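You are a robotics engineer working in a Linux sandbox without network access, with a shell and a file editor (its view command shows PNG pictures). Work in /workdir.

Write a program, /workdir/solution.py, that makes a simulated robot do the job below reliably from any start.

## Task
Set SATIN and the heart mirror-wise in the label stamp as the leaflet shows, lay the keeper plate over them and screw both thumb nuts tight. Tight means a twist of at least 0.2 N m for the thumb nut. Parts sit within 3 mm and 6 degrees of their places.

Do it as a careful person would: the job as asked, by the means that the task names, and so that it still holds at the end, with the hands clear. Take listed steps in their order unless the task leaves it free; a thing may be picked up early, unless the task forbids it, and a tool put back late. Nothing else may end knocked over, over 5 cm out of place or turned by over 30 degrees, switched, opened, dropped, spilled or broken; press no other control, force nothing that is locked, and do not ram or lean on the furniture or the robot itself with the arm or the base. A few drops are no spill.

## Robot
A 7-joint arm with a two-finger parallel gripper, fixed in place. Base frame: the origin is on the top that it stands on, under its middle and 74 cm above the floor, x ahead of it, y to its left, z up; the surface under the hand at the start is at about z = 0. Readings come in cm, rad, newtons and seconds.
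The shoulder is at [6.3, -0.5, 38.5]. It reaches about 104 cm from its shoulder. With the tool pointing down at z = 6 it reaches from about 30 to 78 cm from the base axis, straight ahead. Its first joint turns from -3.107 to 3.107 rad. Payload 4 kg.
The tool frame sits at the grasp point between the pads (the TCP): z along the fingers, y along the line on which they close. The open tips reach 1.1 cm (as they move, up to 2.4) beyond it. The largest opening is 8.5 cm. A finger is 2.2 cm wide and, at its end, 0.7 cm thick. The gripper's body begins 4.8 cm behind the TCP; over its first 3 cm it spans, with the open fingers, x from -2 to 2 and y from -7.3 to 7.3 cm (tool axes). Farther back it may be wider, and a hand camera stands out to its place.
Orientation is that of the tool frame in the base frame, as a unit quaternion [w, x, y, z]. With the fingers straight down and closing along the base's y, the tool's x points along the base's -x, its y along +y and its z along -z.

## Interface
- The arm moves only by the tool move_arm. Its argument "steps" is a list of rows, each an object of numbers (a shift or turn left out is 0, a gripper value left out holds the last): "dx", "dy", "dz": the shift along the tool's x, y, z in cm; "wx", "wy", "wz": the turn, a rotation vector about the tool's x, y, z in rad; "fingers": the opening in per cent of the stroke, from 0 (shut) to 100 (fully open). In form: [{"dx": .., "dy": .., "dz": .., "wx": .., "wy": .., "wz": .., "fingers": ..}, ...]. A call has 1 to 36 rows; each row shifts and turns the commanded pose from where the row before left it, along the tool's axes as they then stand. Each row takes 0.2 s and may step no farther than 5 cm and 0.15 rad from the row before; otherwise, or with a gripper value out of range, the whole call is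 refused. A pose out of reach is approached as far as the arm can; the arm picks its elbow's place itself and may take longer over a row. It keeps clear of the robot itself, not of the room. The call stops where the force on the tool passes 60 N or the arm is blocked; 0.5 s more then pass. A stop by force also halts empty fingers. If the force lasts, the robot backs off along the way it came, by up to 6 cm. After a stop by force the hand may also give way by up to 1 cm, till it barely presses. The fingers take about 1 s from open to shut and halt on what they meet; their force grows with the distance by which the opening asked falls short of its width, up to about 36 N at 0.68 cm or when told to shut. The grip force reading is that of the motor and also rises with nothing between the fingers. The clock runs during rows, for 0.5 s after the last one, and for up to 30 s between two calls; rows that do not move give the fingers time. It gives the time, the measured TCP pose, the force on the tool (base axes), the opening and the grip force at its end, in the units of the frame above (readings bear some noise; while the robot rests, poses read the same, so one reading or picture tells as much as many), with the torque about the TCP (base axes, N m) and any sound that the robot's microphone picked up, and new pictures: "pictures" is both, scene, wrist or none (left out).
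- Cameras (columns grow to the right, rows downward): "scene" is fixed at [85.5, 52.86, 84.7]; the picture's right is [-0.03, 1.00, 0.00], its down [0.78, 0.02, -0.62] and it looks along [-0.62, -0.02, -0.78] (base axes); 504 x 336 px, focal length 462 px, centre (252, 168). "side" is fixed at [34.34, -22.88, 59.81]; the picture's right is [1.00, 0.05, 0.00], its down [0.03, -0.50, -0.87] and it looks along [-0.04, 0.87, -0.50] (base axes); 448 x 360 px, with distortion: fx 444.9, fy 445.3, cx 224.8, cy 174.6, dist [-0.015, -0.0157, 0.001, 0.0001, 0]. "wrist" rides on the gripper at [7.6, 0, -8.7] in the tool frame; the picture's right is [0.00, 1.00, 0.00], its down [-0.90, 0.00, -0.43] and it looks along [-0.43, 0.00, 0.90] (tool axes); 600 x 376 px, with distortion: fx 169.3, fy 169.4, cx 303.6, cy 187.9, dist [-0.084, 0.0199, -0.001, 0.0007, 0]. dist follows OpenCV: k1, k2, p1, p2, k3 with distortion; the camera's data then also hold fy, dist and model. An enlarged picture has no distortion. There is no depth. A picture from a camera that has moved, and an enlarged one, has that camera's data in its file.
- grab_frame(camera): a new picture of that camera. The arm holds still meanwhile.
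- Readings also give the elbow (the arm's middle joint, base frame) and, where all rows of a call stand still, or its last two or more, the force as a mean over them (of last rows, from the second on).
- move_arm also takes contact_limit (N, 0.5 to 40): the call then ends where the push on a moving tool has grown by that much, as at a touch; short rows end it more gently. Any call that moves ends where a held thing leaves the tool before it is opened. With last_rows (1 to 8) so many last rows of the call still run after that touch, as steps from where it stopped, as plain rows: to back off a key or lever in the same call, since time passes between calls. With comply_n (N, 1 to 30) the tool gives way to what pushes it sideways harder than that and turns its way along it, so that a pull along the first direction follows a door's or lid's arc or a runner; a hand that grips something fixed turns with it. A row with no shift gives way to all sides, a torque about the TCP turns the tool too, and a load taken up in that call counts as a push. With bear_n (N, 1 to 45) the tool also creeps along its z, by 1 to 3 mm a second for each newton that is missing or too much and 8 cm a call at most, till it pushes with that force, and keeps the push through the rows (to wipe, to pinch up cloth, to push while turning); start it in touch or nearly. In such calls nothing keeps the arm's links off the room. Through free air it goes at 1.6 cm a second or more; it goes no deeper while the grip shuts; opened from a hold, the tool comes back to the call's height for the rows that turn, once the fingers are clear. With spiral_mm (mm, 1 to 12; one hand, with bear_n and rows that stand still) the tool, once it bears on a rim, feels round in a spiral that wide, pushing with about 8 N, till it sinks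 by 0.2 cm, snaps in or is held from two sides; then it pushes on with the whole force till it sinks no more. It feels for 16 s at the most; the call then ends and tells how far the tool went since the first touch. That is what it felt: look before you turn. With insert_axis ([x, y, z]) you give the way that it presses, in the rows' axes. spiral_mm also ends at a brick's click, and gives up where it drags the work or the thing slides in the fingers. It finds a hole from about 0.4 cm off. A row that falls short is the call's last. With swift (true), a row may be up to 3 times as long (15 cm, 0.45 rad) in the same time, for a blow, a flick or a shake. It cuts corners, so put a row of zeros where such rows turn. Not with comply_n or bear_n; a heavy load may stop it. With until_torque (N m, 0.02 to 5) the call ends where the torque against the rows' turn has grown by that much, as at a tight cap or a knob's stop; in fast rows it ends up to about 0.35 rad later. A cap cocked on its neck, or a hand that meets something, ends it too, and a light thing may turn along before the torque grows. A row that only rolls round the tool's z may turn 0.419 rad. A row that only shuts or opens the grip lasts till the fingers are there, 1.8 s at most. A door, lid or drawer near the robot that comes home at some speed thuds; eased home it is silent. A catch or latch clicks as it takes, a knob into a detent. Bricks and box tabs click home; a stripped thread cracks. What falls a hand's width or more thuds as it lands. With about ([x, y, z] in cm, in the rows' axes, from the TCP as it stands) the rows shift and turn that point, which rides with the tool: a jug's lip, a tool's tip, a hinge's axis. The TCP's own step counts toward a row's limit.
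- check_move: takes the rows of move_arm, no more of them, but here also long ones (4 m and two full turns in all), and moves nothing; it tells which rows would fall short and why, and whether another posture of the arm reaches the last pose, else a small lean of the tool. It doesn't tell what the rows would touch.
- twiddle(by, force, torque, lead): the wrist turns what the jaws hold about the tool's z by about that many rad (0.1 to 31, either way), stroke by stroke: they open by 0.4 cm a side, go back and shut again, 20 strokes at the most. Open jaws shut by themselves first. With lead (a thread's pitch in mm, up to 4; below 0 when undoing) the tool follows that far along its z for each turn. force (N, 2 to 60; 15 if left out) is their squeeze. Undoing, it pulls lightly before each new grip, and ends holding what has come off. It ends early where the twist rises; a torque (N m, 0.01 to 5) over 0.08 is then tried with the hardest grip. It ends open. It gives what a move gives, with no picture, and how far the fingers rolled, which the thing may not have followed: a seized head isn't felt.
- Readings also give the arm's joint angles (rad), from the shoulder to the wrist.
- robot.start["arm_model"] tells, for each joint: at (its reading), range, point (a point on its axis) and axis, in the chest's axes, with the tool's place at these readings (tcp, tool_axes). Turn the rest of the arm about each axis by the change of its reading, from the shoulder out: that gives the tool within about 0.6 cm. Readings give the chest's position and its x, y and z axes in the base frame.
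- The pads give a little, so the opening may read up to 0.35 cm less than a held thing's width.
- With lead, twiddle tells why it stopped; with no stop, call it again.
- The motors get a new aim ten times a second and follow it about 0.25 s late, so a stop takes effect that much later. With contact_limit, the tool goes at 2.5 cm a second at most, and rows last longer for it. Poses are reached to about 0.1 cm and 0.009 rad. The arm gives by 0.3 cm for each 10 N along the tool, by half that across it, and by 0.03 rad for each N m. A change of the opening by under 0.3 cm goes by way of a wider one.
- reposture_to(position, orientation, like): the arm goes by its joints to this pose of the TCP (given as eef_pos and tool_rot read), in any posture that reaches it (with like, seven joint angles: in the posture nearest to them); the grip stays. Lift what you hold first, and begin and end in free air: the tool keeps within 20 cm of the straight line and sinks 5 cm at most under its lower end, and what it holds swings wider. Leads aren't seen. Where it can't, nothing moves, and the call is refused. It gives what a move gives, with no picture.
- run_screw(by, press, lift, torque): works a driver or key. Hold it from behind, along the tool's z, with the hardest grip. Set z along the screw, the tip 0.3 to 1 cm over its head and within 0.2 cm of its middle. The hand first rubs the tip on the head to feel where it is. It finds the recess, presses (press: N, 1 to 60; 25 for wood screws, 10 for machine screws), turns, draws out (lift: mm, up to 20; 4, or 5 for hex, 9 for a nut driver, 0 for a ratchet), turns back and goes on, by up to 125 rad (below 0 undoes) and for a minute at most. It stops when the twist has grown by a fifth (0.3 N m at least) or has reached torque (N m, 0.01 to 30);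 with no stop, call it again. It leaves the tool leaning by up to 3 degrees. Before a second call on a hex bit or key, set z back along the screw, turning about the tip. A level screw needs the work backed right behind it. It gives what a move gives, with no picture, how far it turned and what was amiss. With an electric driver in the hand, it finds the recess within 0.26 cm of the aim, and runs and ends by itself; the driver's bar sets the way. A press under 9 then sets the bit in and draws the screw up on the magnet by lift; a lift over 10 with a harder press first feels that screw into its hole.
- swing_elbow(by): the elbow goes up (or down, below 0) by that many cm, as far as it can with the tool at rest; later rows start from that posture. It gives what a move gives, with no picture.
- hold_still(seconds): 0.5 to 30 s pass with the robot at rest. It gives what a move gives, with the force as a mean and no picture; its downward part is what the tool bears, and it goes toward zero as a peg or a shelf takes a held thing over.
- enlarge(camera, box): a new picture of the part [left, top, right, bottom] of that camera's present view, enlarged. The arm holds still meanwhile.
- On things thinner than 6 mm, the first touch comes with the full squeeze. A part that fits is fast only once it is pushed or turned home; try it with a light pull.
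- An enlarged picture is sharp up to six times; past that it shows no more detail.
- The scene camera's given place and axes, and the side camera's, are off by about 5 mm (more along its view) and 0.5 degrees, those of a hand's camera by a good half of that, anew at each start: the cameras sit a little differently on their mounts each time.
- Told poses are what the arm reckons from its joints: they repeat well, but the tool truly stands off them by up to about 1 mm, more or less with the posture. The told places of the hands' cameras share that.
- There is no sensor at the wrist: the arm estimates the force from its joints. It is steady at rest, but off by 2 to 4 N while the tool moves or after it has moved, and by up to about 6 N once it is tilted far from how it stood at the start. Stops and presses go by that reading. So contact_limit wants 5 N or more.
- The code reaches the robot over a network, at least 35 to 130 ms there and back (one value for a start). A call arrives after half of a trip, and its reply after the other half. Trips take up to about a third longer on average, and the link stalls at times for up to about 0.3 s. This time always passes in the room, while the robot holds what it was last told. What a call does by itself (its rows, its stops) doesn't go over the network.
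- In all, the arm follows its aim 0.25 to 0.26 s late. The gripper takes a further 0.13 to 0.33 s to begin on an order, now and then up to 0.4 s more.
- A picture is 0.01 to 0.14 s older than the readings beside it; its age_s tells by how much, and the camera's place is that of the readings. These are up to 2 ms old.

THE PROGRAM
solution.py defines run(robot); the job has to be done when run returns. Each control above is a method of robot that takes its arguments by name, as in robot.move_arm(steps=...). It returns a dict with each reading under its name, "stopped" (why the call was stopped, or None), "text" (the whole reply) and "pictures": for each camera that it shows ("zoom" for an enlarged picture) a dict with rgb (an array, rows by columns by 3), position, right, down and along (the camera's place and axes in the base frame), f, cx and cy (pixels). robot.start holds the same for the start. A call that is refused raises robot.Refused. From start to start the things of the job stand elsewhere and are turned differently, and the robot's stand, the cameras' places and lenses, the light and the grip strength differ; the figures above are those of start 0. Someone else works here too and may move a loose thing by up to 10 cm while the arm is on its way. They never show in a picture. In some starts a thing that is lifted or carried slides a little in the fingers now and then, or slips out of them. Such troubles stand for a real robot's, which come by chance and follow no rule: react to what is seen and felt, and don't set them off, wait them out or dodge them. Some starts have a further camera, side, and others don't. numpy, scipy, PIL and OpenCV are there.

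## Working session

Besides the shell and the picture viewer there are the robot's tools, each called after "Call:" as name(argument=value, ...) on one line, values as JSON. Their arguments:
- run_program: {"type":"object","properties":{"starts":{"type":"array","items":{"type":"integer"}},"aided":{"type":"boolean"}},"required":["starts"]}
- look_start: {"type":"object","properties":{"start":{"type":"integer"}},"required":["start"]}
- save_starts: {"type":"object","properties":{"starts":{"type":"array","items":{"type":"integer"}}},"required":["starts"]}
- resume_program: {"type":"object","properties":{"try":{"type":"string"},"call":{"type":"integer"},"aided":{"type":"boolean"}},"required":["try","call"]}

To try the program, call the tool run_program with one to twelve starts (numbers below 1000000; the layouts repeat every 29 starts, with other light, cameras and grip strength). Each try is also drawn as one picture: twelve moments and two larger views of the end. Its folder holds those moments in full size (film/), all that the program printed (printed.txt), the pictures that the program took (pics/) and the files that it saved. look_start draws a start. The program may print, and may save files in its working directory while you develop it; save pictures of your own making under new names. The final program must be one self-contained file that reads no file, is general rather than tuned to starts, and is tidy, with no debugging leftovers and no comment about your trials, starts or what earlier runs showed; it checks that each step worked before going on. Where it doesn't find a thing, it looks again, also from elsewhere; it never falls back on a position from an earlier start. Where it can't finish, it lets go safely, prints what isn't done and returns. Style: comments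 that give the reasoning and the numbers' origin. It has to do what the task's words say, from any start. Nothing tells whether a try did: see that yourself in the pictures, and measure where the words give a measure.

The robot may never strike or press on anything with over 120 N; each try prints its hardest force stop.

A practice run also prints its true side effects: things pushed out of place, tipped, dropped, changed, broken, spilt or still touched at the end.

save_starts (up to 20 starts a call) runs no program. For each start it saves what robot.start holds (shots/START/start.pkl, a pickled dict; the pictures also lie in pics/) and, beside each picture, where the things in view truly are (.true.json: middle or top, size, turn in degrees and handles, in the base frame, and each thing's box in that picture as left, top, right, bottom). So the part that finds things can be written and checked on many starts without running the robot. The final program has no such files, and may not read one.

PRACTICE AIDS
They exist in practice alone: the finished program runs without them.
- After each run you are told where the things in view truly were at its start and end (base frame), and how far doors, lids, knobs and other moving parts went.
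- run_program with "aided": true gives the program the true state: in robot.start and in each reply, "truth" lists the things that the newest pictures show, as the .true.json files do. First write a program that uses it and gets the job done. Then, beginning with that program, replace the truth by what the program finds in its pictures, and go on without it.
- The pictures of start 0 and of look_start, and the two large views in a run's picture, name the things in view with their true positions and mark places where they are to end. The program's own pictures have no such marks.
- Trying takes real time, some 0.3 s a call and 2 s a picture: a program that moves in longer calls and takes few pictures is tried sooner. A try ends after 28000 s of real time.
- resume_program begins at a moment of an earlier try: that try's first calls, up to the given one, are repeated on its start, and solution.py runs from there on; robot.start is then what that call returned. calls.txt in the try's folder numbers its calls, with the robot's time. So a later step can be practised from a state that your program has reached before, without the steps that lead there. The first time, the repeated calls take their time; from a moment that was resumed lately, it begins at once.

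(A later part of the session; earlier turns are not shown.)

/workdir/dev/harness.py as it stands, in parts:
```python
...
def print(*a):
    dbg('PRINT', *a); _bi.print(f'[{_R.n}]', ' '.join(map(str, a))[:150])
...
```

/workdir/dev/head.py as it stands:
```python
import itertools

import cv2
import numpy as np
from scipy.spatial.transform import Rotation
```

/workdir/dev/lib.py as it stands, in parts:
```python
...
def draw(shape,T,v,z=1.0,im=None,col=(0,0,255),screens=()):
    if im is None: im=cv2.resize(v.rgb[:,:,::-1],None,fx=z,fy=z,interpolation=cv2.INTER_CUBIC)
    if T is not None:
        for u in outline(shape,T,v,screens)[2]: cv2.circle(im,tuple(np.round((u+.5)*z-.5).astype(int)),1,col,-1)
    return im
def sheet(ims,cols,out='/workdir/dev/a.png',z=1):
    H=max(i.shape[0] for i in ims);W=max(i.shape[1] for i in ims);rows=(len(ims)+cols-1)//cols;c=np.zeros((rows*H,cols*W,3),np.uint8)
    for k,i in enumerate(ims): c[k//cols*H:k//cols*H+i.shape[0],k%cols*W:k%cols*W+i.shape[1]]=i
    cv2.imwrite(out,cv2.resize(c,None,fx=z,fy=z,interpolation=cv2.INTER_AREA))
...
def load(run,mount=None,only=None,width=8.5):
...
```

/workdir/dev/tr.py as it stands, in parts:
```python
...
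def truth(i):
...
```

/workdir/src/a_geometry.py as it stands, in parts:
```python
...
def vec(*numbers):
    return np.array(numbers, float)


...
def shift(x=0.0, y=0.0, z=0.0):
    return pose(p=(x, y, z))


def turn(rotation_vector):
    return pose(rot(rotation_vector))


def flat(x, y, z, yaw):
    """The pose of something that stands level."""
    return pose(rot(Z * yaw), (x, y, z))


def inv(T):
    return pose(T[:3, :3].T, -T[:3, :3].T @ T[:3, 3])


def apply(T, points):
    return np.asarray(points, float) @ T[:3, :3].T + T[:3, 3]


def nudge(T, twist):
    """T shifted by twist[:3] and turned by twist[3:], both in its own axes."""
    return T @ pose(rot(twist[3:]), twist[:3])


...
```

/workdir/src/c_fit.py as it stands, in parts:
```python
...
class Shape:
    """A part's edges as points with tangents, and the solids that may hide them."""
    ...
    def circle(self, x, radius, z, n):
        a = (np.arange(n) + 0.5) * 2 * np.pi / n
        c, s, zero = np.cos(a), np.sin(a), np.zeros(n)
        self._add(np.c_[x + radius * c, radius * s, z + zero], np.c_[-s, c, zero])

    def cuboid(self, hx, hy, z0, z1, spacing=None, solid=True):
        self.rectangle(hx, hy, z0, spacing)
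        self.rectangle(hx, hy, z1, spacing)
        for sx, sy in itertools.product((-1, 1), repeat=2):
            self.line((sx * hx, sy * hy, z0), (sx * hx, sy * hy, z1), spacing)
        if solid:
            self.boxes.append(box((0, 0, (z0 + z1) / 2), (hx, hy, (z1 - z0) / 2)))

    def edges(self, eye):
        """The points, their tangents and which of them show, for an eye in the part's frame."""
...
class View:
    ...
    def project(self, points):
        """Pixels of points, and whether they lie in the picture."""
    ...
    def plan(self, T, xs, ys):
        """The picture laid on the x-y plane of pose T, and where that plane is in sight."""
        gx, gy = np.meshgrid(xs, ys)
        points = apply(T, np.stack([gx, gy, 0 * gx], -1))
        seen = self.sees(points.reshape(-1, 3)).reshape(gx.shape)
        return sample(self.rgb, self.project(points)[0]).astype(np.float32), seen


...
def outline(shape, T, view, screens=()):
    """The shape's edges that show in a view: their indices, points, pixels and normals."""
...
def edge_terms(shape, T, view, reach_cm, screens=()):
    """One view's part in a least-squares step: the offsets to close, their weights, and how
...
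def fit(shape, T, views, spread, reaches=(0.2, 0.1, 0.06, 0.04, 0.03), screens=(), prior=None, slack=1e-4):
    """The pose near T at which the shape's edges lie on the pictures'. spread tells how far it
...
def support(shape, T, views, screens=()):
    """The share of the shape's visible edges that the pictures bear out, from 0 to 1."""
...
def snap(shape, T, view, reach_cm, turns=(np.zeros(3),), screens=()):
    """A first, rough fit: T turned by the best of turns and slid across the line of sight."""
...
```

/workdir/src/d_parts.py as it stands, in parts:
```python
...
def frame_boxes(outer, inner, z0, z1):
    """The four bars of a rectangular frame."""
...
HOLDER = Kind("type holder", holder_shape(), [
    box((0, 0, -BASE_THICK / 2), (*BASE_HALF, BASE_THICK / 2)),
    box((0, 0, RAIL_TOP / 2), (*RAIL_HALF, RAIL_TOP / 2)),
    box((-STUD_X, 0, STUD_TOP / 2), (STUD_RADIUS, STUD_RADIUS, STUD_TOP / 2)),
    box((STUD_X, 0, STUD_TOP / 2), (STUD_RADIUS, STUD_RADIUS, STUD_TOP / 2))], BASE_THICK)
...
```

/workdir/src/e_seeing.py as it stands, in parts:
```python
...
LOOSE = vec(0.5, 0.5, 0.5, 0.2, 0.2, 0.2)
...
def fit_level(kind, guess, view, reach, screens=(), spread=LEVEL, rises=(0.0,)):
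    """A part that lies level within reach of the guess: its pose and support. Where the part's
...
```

View /workdir/dev/a.png

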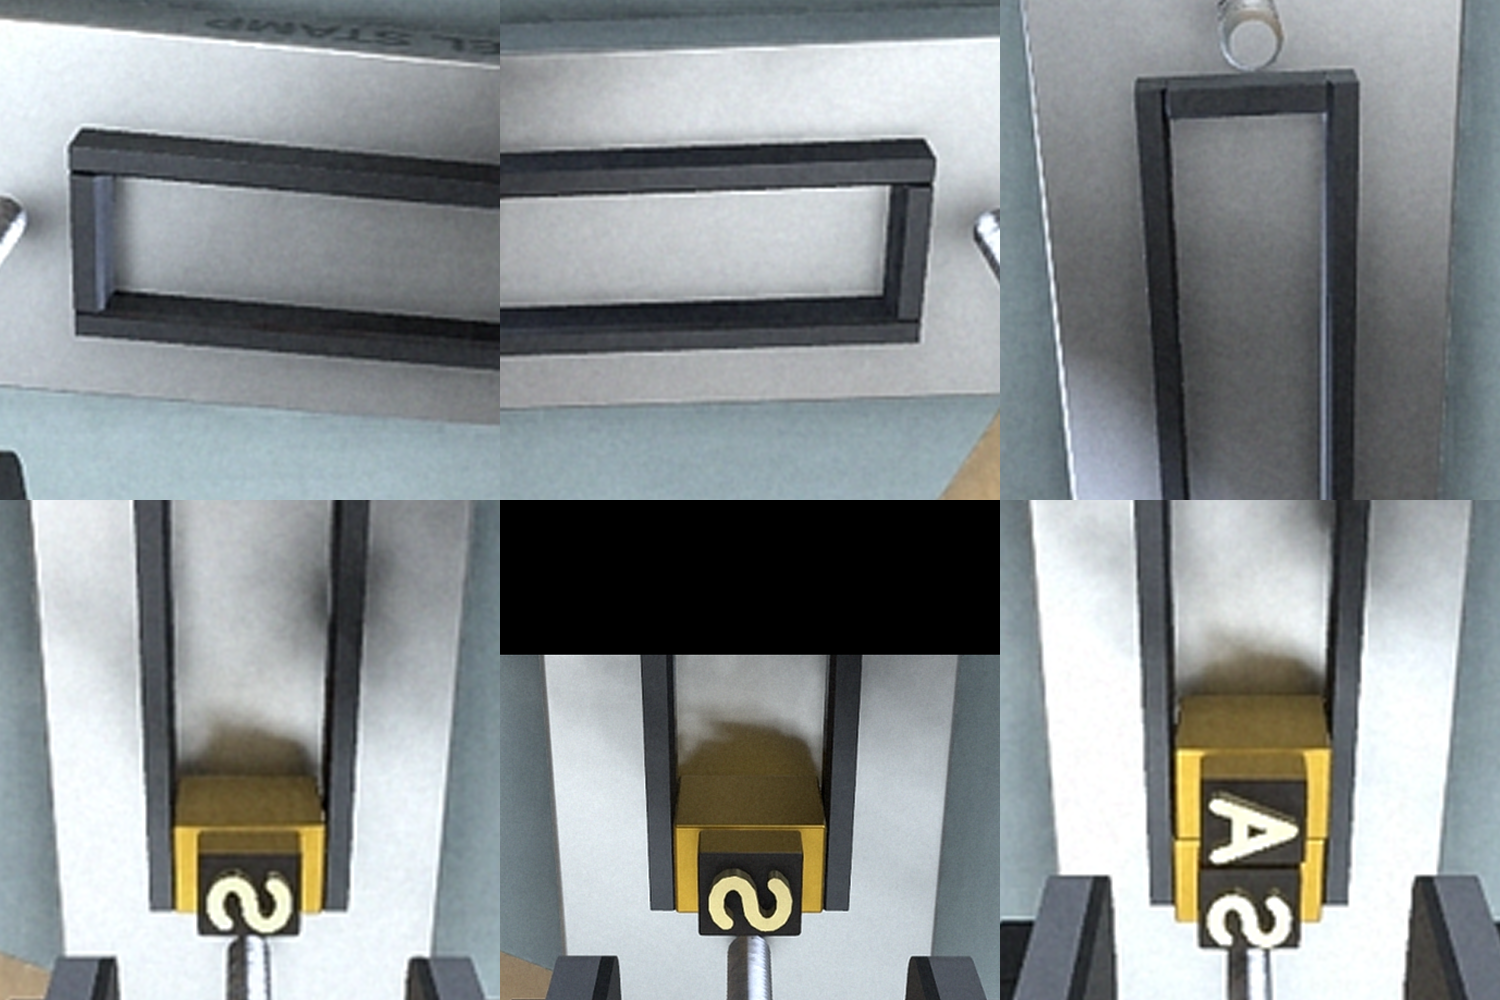

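```bash
cd /workdir; cat dev/tr.py; python3 - <<'E'
import sys
sys.path.insert(0,'dev')
from tr import truth
for s in (2,16,1):
    t=truth(s)
    for k,v in t.items():
        if any(w in k for w in ('holder','letter s','keeper','nut','board')): print(s,k,{a:b for a,b in v.items() if a not in('box','name')})
E
cat dev/measure.py | head -80
```

```text
import json,glob,numpy as np
def truth(i):
    T={}
    nuts=[]
    for f in sorted(glob.glob(f'/workdir/shots/{i}/pics/*.true.json')):
        for t in json.load(open(f))['things']:
            if t['name']=='thumb nut':
                if not any(np.allclose(n['centre'],t['centre']) for n in nuts): nuts.append(t)
            else: T[t['name']]=t
    for k,n in enumerate(nuts): T[f'nut{k}']=n
    return T
if __name__=='__main__':
  for i in range(40):
    T=truth(i)
    s=''
    for n in ['type holder','keeper plate']+[f'letter {c} block' for c in 'satin']+['heart block','nut0','nut1']:
        if n in T:
            c=T[n]['centre']; s+=f"{n.replace('letter ','')[:2]}:{np.hypot(c[0],c[1]):.0f}/{np.degrees(np.arctan2(c[1],c[0])):.0f}/{T[n]['yaw']:.0f} "
        else: s+='-- '
    print(i,s,set(t.get('foot_top_z',[None])[0] for t in T.values()),[k for k in T if 'block' not in k and 'nut' not in k and k not in('type holder','keeper plate')])
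2 type holder {'centre': [53.6, 20.1, 3.9], 'size': [18.0, 7.0, 5.4], 'yaw': 160.0, 'tilt': 0, 'foot_top_z': [1.2, 6.6]}
2 letter s block {'centre': [65.9, 10.6, 2.7], 'size': [1.6, 2.4, 3.0], 'yaw': 87.0, 'tilt': 0, 'foot_top_z': [1.2, 4.3]}
2 keeper plate {'centre': [45.6, -6.0, 2.7], 'size': [17.2, 4.6, 0.5], 'yaw': -135.0, 'tilt': 0, 'foot_top_z': [2.4, 2.9]}
2 stamp kit board {'centre': [64.7, 3.2, 1.2], 'size': [72.0, 58.0, 2.4], 'yaw': -135.0, 'tilt': 0, 'foot_top_z': [0.0, 2.4]}
2 nut0 {'centre': [32.5, -6.6, 2.0], 'size': [2.6, 2.6, 1.6], 'yaw': 23.0, 'tilt': 0, 'foot_top_z': [1.2, 2.8]}
2 nut1 {'centre': [40.8, 9.8, 2.0], 'size': [2.6, 2.6, 1.6], 'yaw': 167.0, 'tilt': 0, 'foot_top_z': [1.2, 2.8]}
16 type holder {'centre': [38.4, 25.8, 3.9], 'size': [18.0, 7.0, 5.4], 'yaw': 174.0, 'tilt': 0, 'foot_top_z': [1.2, 6.6]}
16 letter s block {'centre': [25.2, 27.5, 2.7], 'size': [1.6, 2.4, 3.0], 'yaw': -12.0, 'tilt': 0, 'foot_top_z': [1.2, 4.3]}
16 keeper plate {'centre': [72.2, 37.4, 2.7], 'size': [17.2, 4.6, 0.5], 'yaw': 0.0, 'tilt': 0, 'foot_top_z': [2.4, 2.9]}
16 nut0 {'centre': [72.0, 44.2, 2.0], 'size': [2.6, 2.6, 1.6], 'yaw': -137.0, 'tilt': 0, 'foot_top_z': [1.2, 2.8]}
16 nut1 {'centre': [62.9, 19.0, 2.0], 'size': [2.6, 2.6, 1.6], 'yaw': 124.0, 'tilt': 0, 'foot_top_z': [1.2, 2.8]}
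1 type holder {'centre': [34.8, 7.4, 3.8], 'size': [18.0, 7.0, 5.4], 'yaw': 136.0, 'tilt': 1, 'foot_top_z': [0.9, 6.6]}
1 letter s block {'centre': [61.3, 33.7, 2.7], 'size': [1.6, 2.4, 3.0], 'yaw': -162.0, 'tilt': 0, 'foot_top_z': [1.2, 4.3]}
1 keeper plate {'centre': [38.5, -13.1, 2.7], 'size': [17.2, 4.6, 0.5], 'yaw': -135.0, 'tilt': 0, 'foot_top_z': [2.4, 2.9]}
1 stamp kit board {'centre': [57.6, -3.9, 1.2], 'size': [72.0, 58.0, 2.4], 'yaw': -135.0, 'tilt': 0, 'foot_top_z': [0.0, 2.4]}
1 nut0 {'centre': [46.8, -13.9, 2.0], 'size': [2.6, 2.6, 1.6], 'yaw': 31.0, 'tilt': 0, 'foot_top_z': [1.2, 2.8]}
1 nut1 {'centre': [45.0, 9.8, 2.0], 'size': [2.6, 2.6, 1.6], 'yaw': -46.0, 'tilt': 0, 'foot_top_z': [1.2, 2.8]}
import pickle,sys
for f in ('dev/head.py','src/a_geometry.py','src/c_fit.py'): exec(open(f).read())
from scipy.optimize import least_squares
M=pose(np.array([[0,1,0],[-.9027,0,-.4302],[-.4302,0,.9027]]).T,(7.6,0,-8.7))
def told(s):
    R=np.array([s['right'],s['down'],s['along']]).T;U,_,V=np.linalg.svd(R);return pose(U@V,s['position'])
def holder(d):
    s=Shape(0.35)
    s.cuboid(d['bx'],d['by'],-d['bz'],0,0.6)
    s.cuboid(d['ox'],d['oy'],0,d['h'],solid=False);s.cuboid(d['ix'],d['iy'],0,d['h'],solid=False)
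    for k in (-1,1):
        s.boxes+= [box((0,k*(d['oy']+d['iy'])/2,d['h']/2),(d['ox'],(d['oy']-d['iy'])/2,d['h']/2)),box((k*(d['ox']+d['ix'])/2,0,d['h']/2),((d['ox']-d['ix'])/2,d['oy'],d['h']/2))]
        s.posts.append((k*d['sx'],d['sr'],0,d['sh']));s.circle(k*d['sx'],d['st'],d['sh'],14)
    return s
def block(d):
    s=Shape(0.15);s.cuboid(d['kx'],d['ky'],0,d['kz']);s.cuboid(d['hx'],d['hy'],d['kz'],d['hz']);return s
def keeper(d):
    s=Shape(0.4);s.cuboid(d['px'],d['py'],-d['pz'],0,solid=False);s.cuboid(d['wx'],d['wy'],-d['pz'],0,solid=False)
    for k in (-1,1):
        s.circle(k*d['qx'],d['qr'],0,20)
        s.boxes+=[box((0,k*(d['py']+d['wy'])/2,-d['pz']/2),(d['px'],(d['py']-d['wy'])/2,d['pz']/2)),box((k*(d['px']+d['wx'])/2,0,-d['pz']/2),((d['px']-d['wx'])/2,d['py'],d['pz']/2))]
    return s
def nut(d):
    s=Shape(0.2);s.circle(0,d['nt'],d['nz'],48);s.circle(0,d['nh'],d['nz'],32);s.circle(0,d['nr'],0,48);s.posts.append((0,d['nr'],0,d['nz']));return s
D=dict(bx=9,by=3.5,bz=1.2,ox=5.39,oy=1.75,h=0.8,ix=4.9,iy=1.25,sx=6.7,sr=0.4,sh=4.2,st=0.36,kx=.8,ky=1.2,kz=2.0,hx=.72,hy=.77,hz=2.85,px=8.6,py=2.301,pz=.5,wx=4.91,wy=.87,qx=6.7,qr=.47,nt=1.22,nh=.42,nr=1.3,nz=1.6)
FING=[box((0,k*5.2,-3),(1.5,1.1,4.4)) for k in(-1,1)]
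def draw(shape,T,v,z=1.5):
    im=cv2.resize(v.rgb[:,:,::-1],None,fx=z,fy=z,interpolation=cv2.INTER_CUBIC)
    for u in outline(shape,T,v)[2]: cv2.circle(im,tuple(np.round((u+.5)*z-.5).astype(int)),1,(0,0,255),-1)
    return im
if __name__=='__main__':
  runs=sys.argv[1].split(',');src=sys.argv[2]
  objs=[];views=[]
  for ri,run in enumerate(runs):
    S=pickle.load(open(f'runs/{run}/shots.pkl','rb'));known={}
    for s in S:
        if s.get('dist') is not None or s['tag'] in('leaf','fingers','survey'): continue
        tag=s['tag'];ts=[t for t in s['truth'] if t['name']==tag.rstrip('01')]
        if not ts or (run.startswith('005') and tag=='letter a block'):
            if tag!='holder': continue
            ts=[t for t in s['truth'] if t['name']=='type holder']
        t=ts[0];c=t['centre'];y=np.radians(t['yaw'])
        if tag not in known:
            known[tag]=len(objs)
            objs.append([holder,flat(c[0],c[1],2.4,y)] if tag=='holder' else [keeper,flat(c[0],c[1],2.9,y)] if 'keeper' in tag else [nut,flat(c[0],c[1],1.2,y)] if 'nut' in tag else [block,flat(c[0],c[1],1.2,y)])
        cam=told(s) if src=='cam' else pose(s['R'],s['p'])@M
        v=View(s,cam,moved_boxes(pose(s['R'],s['p']),FING));v.told=cam;v.run=ri;v.obj=known[tag];views.append(v)
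  keys=[k for k in D if k not in('bx',)]
  fix=np.zeros((len(runs),6));ot=np.zeros((len(objs),6));vt=np.zeros((len(views),6))
  for i,v in enumerate(views):
    b,T=objs[v.obj];T2=snap(b(D),T,v,0.6);vt[i,:3]=(T[:3,3]-T2[:3,3])@v.told[:3,:3]
  def unpack(x):
    d=dict(D);d.update(zip(keys,x[:len(keys)]));r=x[len(keys):].reshape(-1,6);return d,r[:len(runs)],r[len(runs):len(runs)+len(objs)],r[len(runs)+len(objs):]
  x=np.r_[[D[k] for k in keys],fix.ravel(),ot.ravel(),vt.ravel()];x0=x.copy();x0[len(keys):]=0
  sig=np.r_[[0.2]*len(keys),np.tile([.3,.3,.3,.006,.006,.006],len(runs)),np.tile([.3,.3,.1,.002,.002,.03],len(objs)),np.tile([.03,.03,.03,.001,.001,.001],len(views))]
  for it,reach in enumerate([.25,.2,.15,.1,.1,.07,.05,.05,.04,.04,.03,.03,.03]):
    d,fix,ot,vt=unpack(x);A=np.diag(1/sig**2);g=(x0-x)/sig**2;rs=[]
    shapes={b:b(d) for b in(holder,block,keeper,nut)}
    pert={k:{b:b({**d,k:d[k]+1e-4}) for b in shapes} for k in keys}
    for i,v in enumerate(views):
        b,T=objs[v.obj];T=nudge(T,ot[v.obj]);v.camera=nudge(nudge(v.told,fix[v.run]),vt[i]);sh=shapes[b]
        off,w,Jo,Jc=edge_terms(sh,T,v,reach);idx,P,u,n=outline(sh,T,v)
        J=np.zeros((len(off),len(x)));o=len(keys)
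        eye=apply(inv(T),v.eye)
        for j,k in enumerate(keys):
            P2=pert[k][b].edges(eye)[0]
            if len(P2)==len(sh.edges(eye)[0]): J[:,j]=((v.project(apply(T,P2[idx]))[0]-u)*n).sum(1)/1e-4
        J[:,o+6*v.run:o+6*v.run+6]=Jc;o+=6*len(runs);J[:,o+6*v.obj:o+6*v.obj+6]=Jo;o+=6*len(objs);J[:,o+6*i:o+6*i+6]=Jc
        A+=J.T@(J*w[:,None]);g+=J.T@(off*w);rs.append(support(sh,T,[v]))
    x=x+np.linalg.solve(A,g)
  d,fix,ot,vt=unpack(x);sd=np.sqrt(np.diag(np.linalg.inv(A)))
  print({k:(round(float(d[k]),3),round(float(sd[j]),3)) for j,k in enumerate(keys)})
  np.set_printoptions(precision=3,suppress=True,linewidth=200)
  print(np.round(rs,2));print(fix);print(ot);print('view rms',np.sqrt((vt**2).mean(0))*[1,1,1,1e3,1e3,1e3])
  for i,v in enumerate(views):
    b,T=objs[v.obj];cv2.imwrite(f'/tmp/v{i:02d}.png',draw(b(d),nudge(T,ot[v.obj]),v))
```

```bash
cd /workdir; cat > /tmp/t1.py <<'E'
exec(open('/workdir/dev/lib.py').read())
for run,T,only in (('010_start2',flat(53.61,20.08,2.42,np.radians(159.8)),[14,16]),('010_start16',flat(38.4,25.8,2.4,np.radians(174)),[14,16])):
  for v in load(run,only=only):
    T1,m=fit_level(HOLDER,T,v,0.5)
    T1=fit(HOLDER.shape,T1,[v],LOOSE,(0.1,0.06,0.05,0.04))
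    e=apply(inv(T1),v.eye);s=np.sign(e[1]);print(run,v.i,m,e)
    zs=np.arange(-0.5,1.3,0.05)
    for name,y in (('outer',s*1.74),('inner',-s*1.25)):
        P=T1@shift(0,y,0)@turn(X*np.pi/2)
        rgb,seen=v.plan(P,np.arange(-4,4,0.05),zs)
        print(name,' '.join(f'{z:.2f}:{g:.0f}' for z,g in zip(zs,rgb.mean((1,2)))))
    P=T1@shift(0,s*3.5,0)@turn(X*np.pi/2);zs=np.arange(-2.2,0.3,0.1)
    rgb,seen=v.plan(P,np.arange(5,8,0.05),zs)
    print('base',' '.join(f'{z:.1f}:{g:.0f}' for z,g in zip(zs,rgb.mean((1,2)))))
E
python3 /tmp/t1.py
```

```text
010_start2 14 0.7956591453753371 [ 0.011 -9.567 19.481]
outer -0.50:126 -0.45:124 -0.40:123 -0.35:121 -0.30:120 -0.25:120 -0.20:122 -0.15:124 -0.10:122 -0.05:110 -0.00:89 0.05:66 0.10:48 0.15:40 0.20:40 0.25:42 0.30:44 0.35:44 0.40:44 0.45:45 0.50:45 0.55:45 0.60:45 0.65:44 0.70:44 0.75:46 0.80:50 0.85:54 0.90:57 0.95:58 1.00:57 1.05:56 1.10:56 1.15:56 1.20:56 1.25:56
inner -0.50:113 -0.45:111 -0.40:109 -0.35:108 -0.30:106 -0.25:104 -0.20:103 -0.15:105 -0.10:108 -0.05:102 -0.00:82 0.05:54 0.10:32 0.15:25 0.20:26 0.25:29 0.30:29 0.35:29 0.40:30 0.45:30 0.50:30 0.55:30 0.60:29 0.65:30 0.70:34 0.75:40 0.80:44 0.85:44 0.90:43 0.95:44 1.00:49 1.05:53 1.10:55 1.15:55 1.20:54 1.25:54
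base -2.2:108 -2.1:104 -2.0:99 -1.9:96 -1.8:93 -1.7:91 -1.6:91 -1.5:93 -1.4:95 -1.3:96 -1.2:98 -1.1:99 -1.0:101 -0.9:102 -0.8:104 -0.7:106 -0.6:109 -0.5:111 -0.4:112 -0.3:113 -0.2:119 -0.1:134 0.0:167 0.1:218 0.2:250
010_start2 16 0.8009888121050395 [-0.199 10.428 19.46 ]
outer -0.50:167 -0.45:164 -0.40:160 -0.35:157 -0.30:153 -0.25:151 -0.20:151 -0.15:154 -0.10:154 -0.05:143 -0.00:116 0.05:82 0.10:55 0.15:40 0.20:39 0.25:43 0.30:46 0.35:46 0.40:46 0.45:47 0.50:47 0.55:48 0.60:48 0.65:48 0.70:48 0.75:50 0.80:56 0.85:65 0.90:72 0.95:74 1.00:73 1.05:72 1.10:71 1.15:71 1.20:71 1.25:71
inner -0.50:165 -0.45:162 -0.40:160 -0.35:157 -0.30:154 -0.25:151 -0.20:149 -0.15:153 -0.10:157 -0.05:144 -0.00:109 0.05:66 0.10:37 0.15:29 0.20:33 0.25:36 0.30:37 0.35:37 0.40:38 0.45:39 0.50:39 0.55:39 0.60:39 0.65:41 0.70:46 0.75:52 0.80:56 0.85:56 0.90:56 0.95:61 1.00:66 1.05:69 1.10:68 1.15:67 1.20:67 1.25:67
base -2.2:106 -2.1:102 -2.0:97 -1.9:93 -1.8:90 -1.7:86 -1.6:86 -1.5:93 -1.4:103 -1.3:108 -1.2:107 -1.1:107 -1.0:109 -0.9:110 -0.8:112 -0.7:114 -0.6:116 -0.5:117 -0.4:118 -0.3:118 -0.2:117 -0.1:122 0.0:148 0.1:203 0.2:244
010_start16 14 0.7689178779293153 [-0.552 10.434 19.43 ]
outer -0.50:128 -0.45:121 -0.40:115 -0.35:110 -0.30:105 -0.25:101 -0.20:99 -0.15:97 -0.10:95 -0.05:87 -0.00:73 0.05:55 0.10:42 0.15:35 0.20:34 0.25:35 0.30:36 0.35:37 0.40:37 0.45:37 0.50:37 0.55:38 0.60:37 0.65:36 0.70:38 0.75:47 0.80:64 0.85:84 0.90:100 0.95:106 1.00:106 1.05:104 1.10:104 1.15:104 1.20:105 1.25:105
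inner -0.50:185 -0.45:174 -0.40:163 -0.35:152 -0.30:140 -0.25:128 -0.20:115 -0.15:102 -0.10:91 -0.05:83 -0.00:72 0.05:56 0.10:41 0.15:32 0.20:31 0.25:32 0.30:33 0.35:33 0.40:34 0.45:34 0.50:34 0.55:34 0.60:34 0.65:34 0.70:38 0.75:43 0.80:47 0.85:48 0.90:49 0.95:63 1.00:89 1.05:116 1.10:127 1.15:127 1.20:125 1.25:125
base -2.2:73 -2.1:71 -2.0:70 -1.9:68 -1.8:67 -1.7:65 -1.6:64 -1.5:64 -1.4:65 -1.3:67 -1.2:68 -1.1:68 -1.0:68 -0.9:69 -0.8:70 -0.7:72 -0.6:74 -0.5:75 -0.4:77 -0.3:77 -0.2:78 -0.1:87 0.0:103 0.1:125 0.2:150
010_start16 16 0.8188412028668705 [ -0.6   -10.333  19.394]
outer -0.50:177 -0.45:171 -0.40:165 -0.35:159 -0.30:152 -0.25:146 -0.20:140 -0.15:135 -0.10:132 -0.05:130 -0.00:126 0.05:115 0.10:96 0.15:74 0.20:59 0.25:52 0.30:51 0.35:53 0.40:54 0.45:55 0.50:56 0.55:56 0.60:56 0.65:56 0.70:56 0.75:56 0.80:62 0.85:73 0.90:85 0.95:91 1.00:91 1.05:87 1.10:85 1.15:85 1.20:85 1.25:85
inner -0.50:184 -0.45:180 -0.40:175 -0.35:170 -0.30:164 -0.25:157 -0.20:151 -0.15:145 -0.10:140 -0.05:138 -0.00:138 0.05:131 0.10:111 0.15:80 0.20:54 0.25:42 0.30:41 0.35:44 0.40:45 0.45:45 0.50:46 0.55:47 0.60:47 0.65:46 0.70:48 0.75:59 0.80:81 0.85:105 0.90:118 0.95:120 1.00:117 1.05:107 1.10:91 1.15:80 1.20:76 1.25:76
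base -2.2:97 -2.1:95 -2.0:94 -1.9:92 -1.8:90 -1.7:88 -1.6:86 -1.5:84 -1.4:83 -1.3:88 -1.2:99 -1.1:109 -1.0:110 -0.9:111 -0.8:113 -0.7:114 -0.6:117 -0.5:119 -0.4:121 -0.3:123 -0.2:123 -0.1:123 0.0:137 0.1:178 0.2:201
```

```bash
cd /workdir; cat > /tmp/t1.py <<'E'
exec(open('/workdir/dev/lib.py').read())
ims=[]
for run,T,only in (('010_start2',flat(53.61,20.08,2.42,np.radians(159.8)),[14,19]),('010_start16',flat(38.4,25.8,2.4,np.radians(174)),[16])):
  for v in load(run,only=only):
    T1,m=fit_level(HOLDER,T,v,0.5)
    T1=fit(HOLDER.shape,T1,[v],LOOSE,(0.1,0.06,0.05,0.04))
    ims.append(draw(HOLDER.shape,None,v,1.4));ims.append(draw(HOLDER.shape,T1,v,1.4))
sheet(ims,2)
E
python3 /tmp/t1.py
```

```text
(no output)
```

View /workdir/dev/a.png

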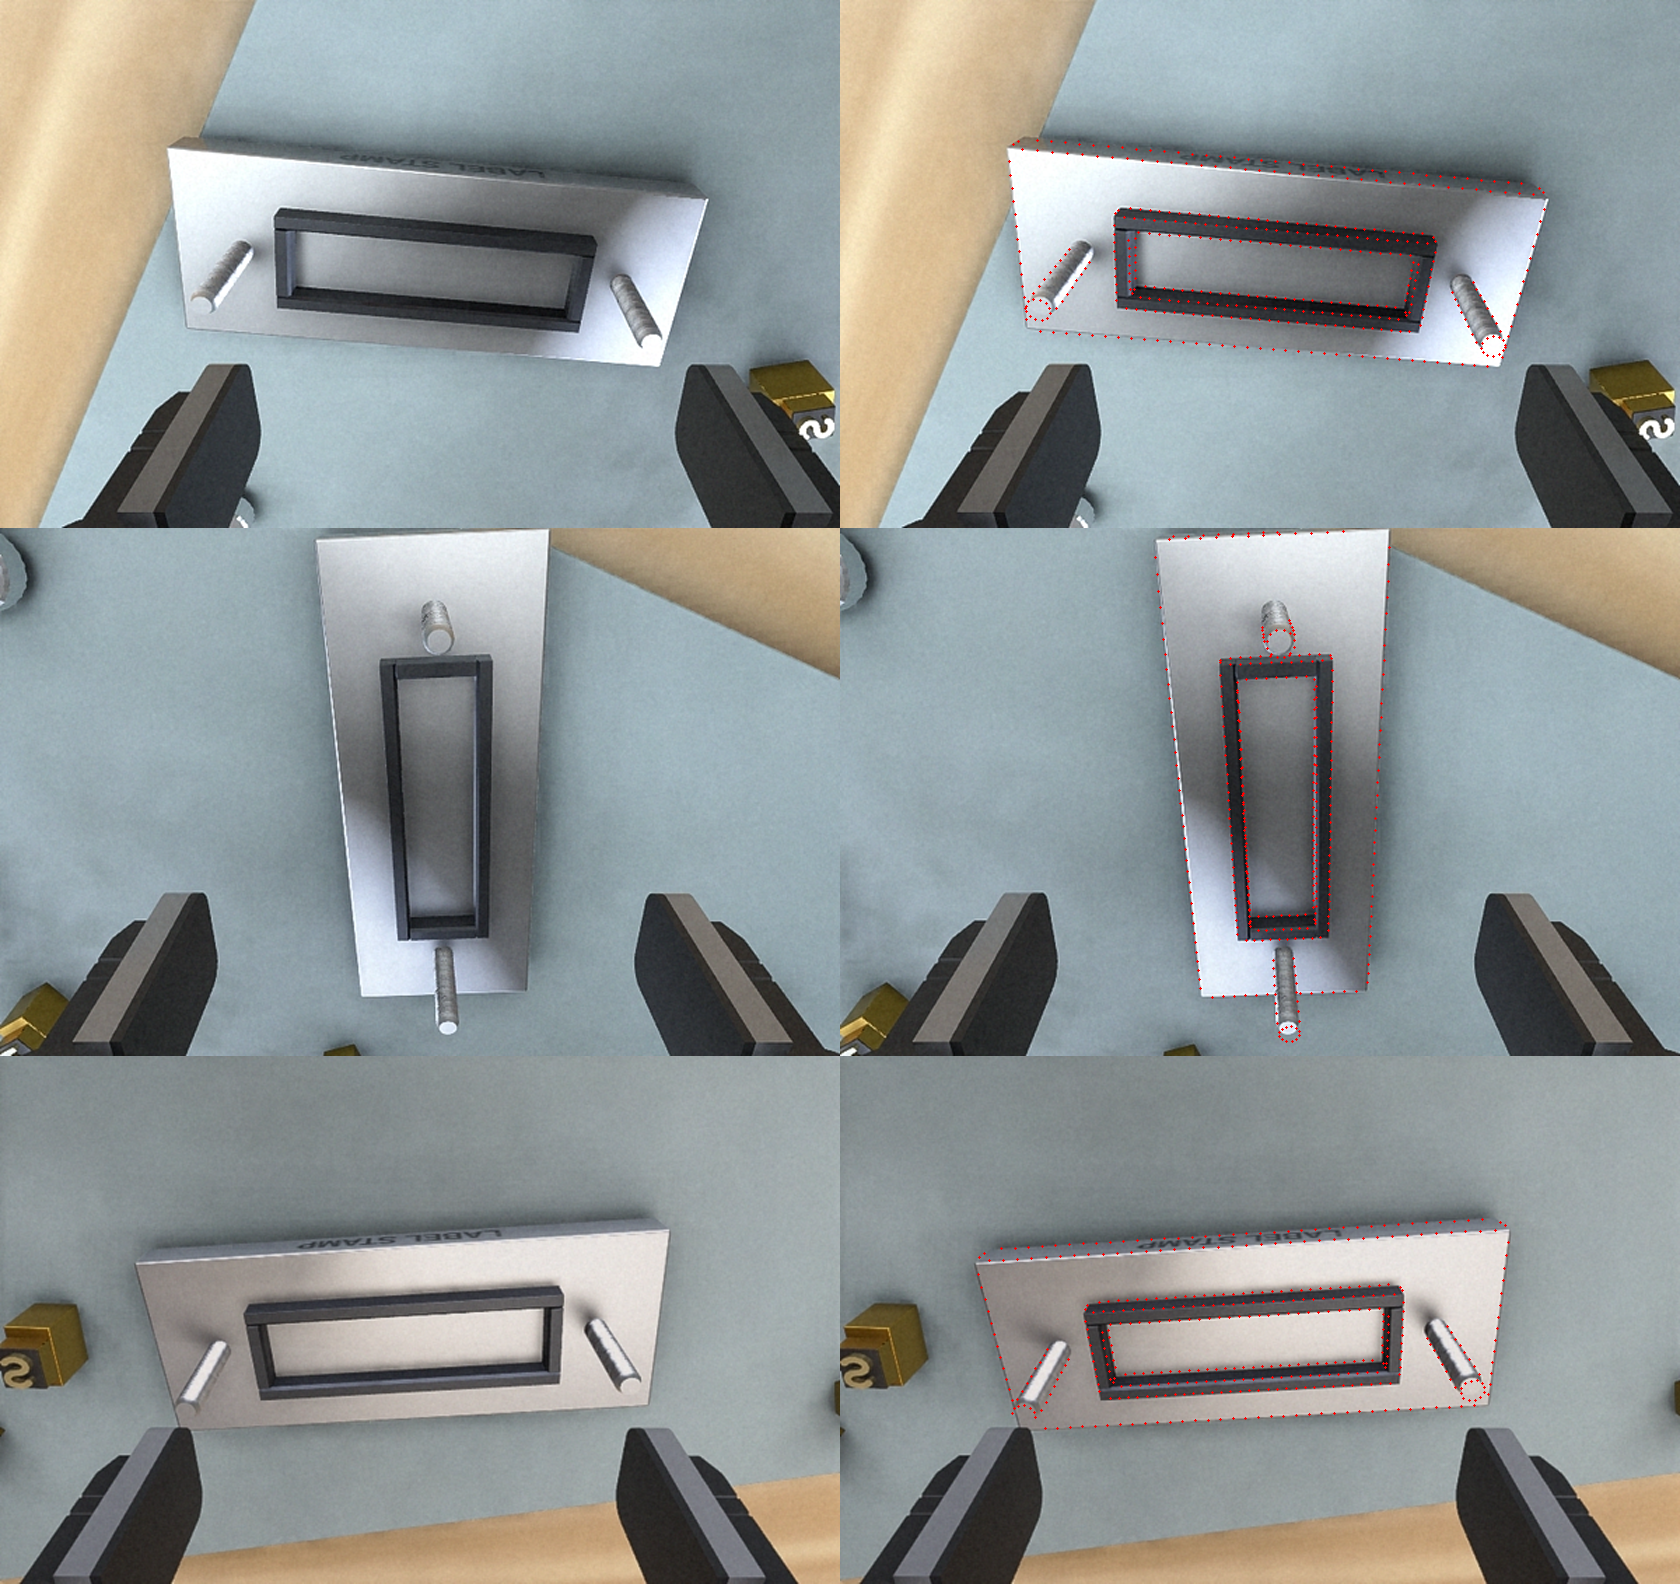

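```bash
cd /workdir; cat > dev/measure2.py <<'E'
exec(open('/workdir/dev/lib.py').read())
def holder(d):
    s=Shape(0.35);n=lambda a:a
    s.cuboid(9,d['by'],-d['bz'],0,0.5)
    s.cuboid(d['ox'],d['oy'],0,d['h'],solid=False);s.cuboid(d['ix'],d['iy'],0,d['h'],solid=False)
    s.boxes+=frame_boxes((d['ox'],d['oy']),(d['ix'],d['iy']),0,d['h'])
    for k in (-1,1):
        s.posts.append((k*d['sx'],d['sr'],0,d['sh']-.06));s.circle(k*d['sx'],d['st'],d['sh'],24)
    return s
D=dict(by=3.5,bz=1.25,ox=5.39,oy=1.74,h=0.82,ix=4.91,iy=1.25,sx=6.72,sr=0.4,sh=3.8,st=0.35)
items=[]
for st in (0,4,5,10,12,13,18,20,23,26):
    t=truth(st)['type holder'];T=flat(*t['centre'][:2],2.8,np.radians(t['yaw']))
    for v in load(f'009_start{st}',only=range(13,24)):
        if not v.project(apply(T,[(-6,0,0),(6,0,0)]))[1].all() or abs(np.linalg.norm(v.eye-T[:3,3])-21.7)>1.5: continue
        sh=holder(D);T1=snap(sh,T,v,1.0);T1=fit(sh,T1,[v],vec(.5,.5,.8,.01,.01,.03),(.3,.2,.15,.1,.1,.06,.05))
        m=support(sh,T1,[v])
        if m>0.7: items.append([v,T1])
print(len(items))
keys=list(D)
for it,reach in enumerate([.15,.1,.1,.07,.05,.05,.04,.04]):
    sh=holder(D);pert={k:holder({**D,k:D[k]+1e-4}) for k in keys};n=len(keys);N=n+6*len(items)
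    A=np.diag(1/np.r_[[.3]*n,np.tile([.5,.5,.8,.004,.004,.03],len(items))]**2);g=np.zeros(N)
    for i,(v,T) in enumerate(items):
        off,w,Jo=edge_terms(sh,T,v,reach);idx,P,u,nn=outline(sh,T,v);J=np.zeros((len(off),N));eye=apply(inv(T),v.eye)
        for j,k in enumerate(keys):
            P2=pert[k].edges(eye)[0]
            if len(P2)==len(sh.edges(eye)[0]): J[:,j]=((v.project(apply(T,P2[idx]))[0]-u)*nn).sum(1)/1e-4
        J[:,n+6*i:n+6*i+6]=Jo;A+=J.T@(J*w[:,None]);g+=J.T@(off*w)
    x=np.linalg.solve(A,g)
    for j,k in enumerate(keys): D[k]+=x[j]
    for i,item in enumerate(items): item[1]=nudge(item[1],x[n+6*i:n+6*i+6])
    print({k:round(float(D[k]),3) for k in keys},np.mean([support(holder(D),T,[v]) for v,T in items]))
E
python3 dev/measure2.py; grep -n "def calibrate" -A45 src/e_seeing.py
```

```text
23
{'by': 3.496, 'bz': 1.25, 'ox': 5.387, 'oy': 1.743, 'h': 0.807, 'ix': 4.912, 'iy': 1.26, 'sx': 6.723, 'sr': 0.395, 'sh': 3.804, 'st': 0.347} 0.7852472515152927
{'by': 3.496, 'bz': 1.25, 'ox': 5.386, 'oy': 1.744, 'h': 0.806, 'ix': 4.912, 'iy': 1.267, 'sx': 6.723, 'sr': 0.395, 'sh': 3.806, 'st': 0.346} 0.7872108759899394
{'by': 3.496, 'bz': 1.25, 'ox': 5.386, 'oy': 1.745, 'h': 0.806, 'ix': 4.911, 'iy': 1.271, 'sx': 6.723, 'sr': 0.395, 'sh': 3.81, 'st': 0.344} 0.7886509062803743
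{'by': 3.497, 'bz': 1.25, 'ox': 5.385, 'oy': 1.745, 'h': 0.807, 'ix': 4.911, 'iy': 1.274, 'sx': 6.723, 'sr': 0.395, 'sh': 3.815, 'st': 0.341} 0.7898329935727564
{'by': 3.497, 'bz': 1.25, 'ox': 5.385, 'oy': 1.746, 'h': 0.807, 'ix': 4.91, 'iy': 1.276, 'sx': 6.722, 'sr': 0.395, 'sh': 3.821, 'st': 0.338} 0.7911298779678577
{'by': 3.497, 'bz': 1.25, 'ox': 5.385, 'oy': 1.746, 'h': 0.807, 'ix': 4.909, 'iy': 1.277, 'sx': 6.722, 'sr': 0.395, 'sh': 3.829, 'st': 0.333} 0.7931667825897424
{'by': 3.498, 'bz': 1.25, 'ox': 5.385, 'oy': 1.746, 'h': 0.807, 'ix': 4.908, 'iy': 1.278, 'sx': 6.721, 'sr': 0.396, 'sh': 3.838, 'st': 0.328} 0.7952882248804364
{'by': 3.498, 'bz': 1.25, 'ox': 5.385, 'oy': 1.746, 'h': 0.807, 'ix': 4.908, 'iy': 1.279, 'sx': 6.722, 'sr': 0.396, 'sh': 3.846, 'st': 0.322} 0.7977191780925638
314:def calibrate(mount, views, seen, tilted):
315-    """The wrist camera's true mount and the holder's pose, from views of it from several sides
316-    and the poses at which they show it."""
317-    # The camera is off by about 3 mm (more along its view) and 0.3 degrees. The holder's height
318-    # is known from the board's, unless it tilts over the rim.
319-    give = (0.12, 0.03) if tilted else (0.04, 0.002)
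320-    spread = np.r_[0.3, 0.3, 0.6, [0.005] * 3, 2, 2, give[0], give[1], give[1], 0.2]
321-    stiffness = np.diag(1 / spread ** 2)
322-    mount0 = mount
323-    holder = holder0 = flat(*seen[0][:2, 3], BOARD_TOP + BASE_THICK, yaw_of(seen[0]))
324-    for _ in range(4):
325-        A = stiffness.copy()
326-        b = stiffness @ np.r_[twist_between(mount, mount0), twist_between(holder, holder0)]
327-        for view, T in zip(views, seen):
328-            # Each view fixes the holder relative to the camera, the better the more edges it has;
329-            # but the arm itself stands off its readings by up to 1 mm.
330-            _, weight, J = edge_terms(HOLDER.shape, T, view, 0.05)
331-            sure = J.T @ (J * weight[:, None]) + 1e-6 * np.eye(6)
332-            sure = np.linalg.inv(np.linalg.inv(sure) + np.diag(np.r_[[0.04] * 3, [0.003] * 3] ** 2))
333-            relative = inv(view.camera) @ T
334-
335-            def miss(step):
336-                return twist_between(view.tool @ nudge(mount, step[:6]) @ relative, nudge(holder, step[6:]))
337-
338-            now = miss(np.zeros(12))
339-            J = np.array([(miss(1e-4 * e) - now) / 1e-4 for e in np.eye(12)]).T
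340-            A, b = A + J.T @ sure @ J, b - J.T @ sure @ now
341-        step = np.linalg.solve(A, b)
342-        mount, holder = nudge(mount, step[:6]), nudge(holder, step[6:])
343-    return mount, holder
344-
345-
346-def clutter_near(point, views, board, screens):
347-    """Points on top of whatever lies on the table beside the board near the point (a tray, say):
348-    where no view shows wood. Its rim is as high as the board, things on it up to 3 cm."""
349-    step = 0.2
350-    r = np.arange(-6, 6.01, step)
351-    xs, ys = point[0] + r, point[1] + r
352-    gx, gy = np.meshgrid(xs, ys)
353-    cells = np.stack([gx, gy, 0 * gx + BOARD_TOP], -1)
354-    wood, other = np.zeros(gx.shape, bool), np.zeros(gx.shape, bool)
355-    for view in views:
356-        rgb, seen = view.plan(shift(z=BOARD_TOP), xs, ys)
357-        seen &= ~hidden_by(screens, cells.reshape(-1, 3), view.eye).reshape(gx.shape)
358-        woody = (warmth(rgb) > 0.14) & (rgb[..., 1] > 0.6 * rgb[..., 0])
359-        wood, other = wood | (seen & woody), other | (seen & ~woody)
```

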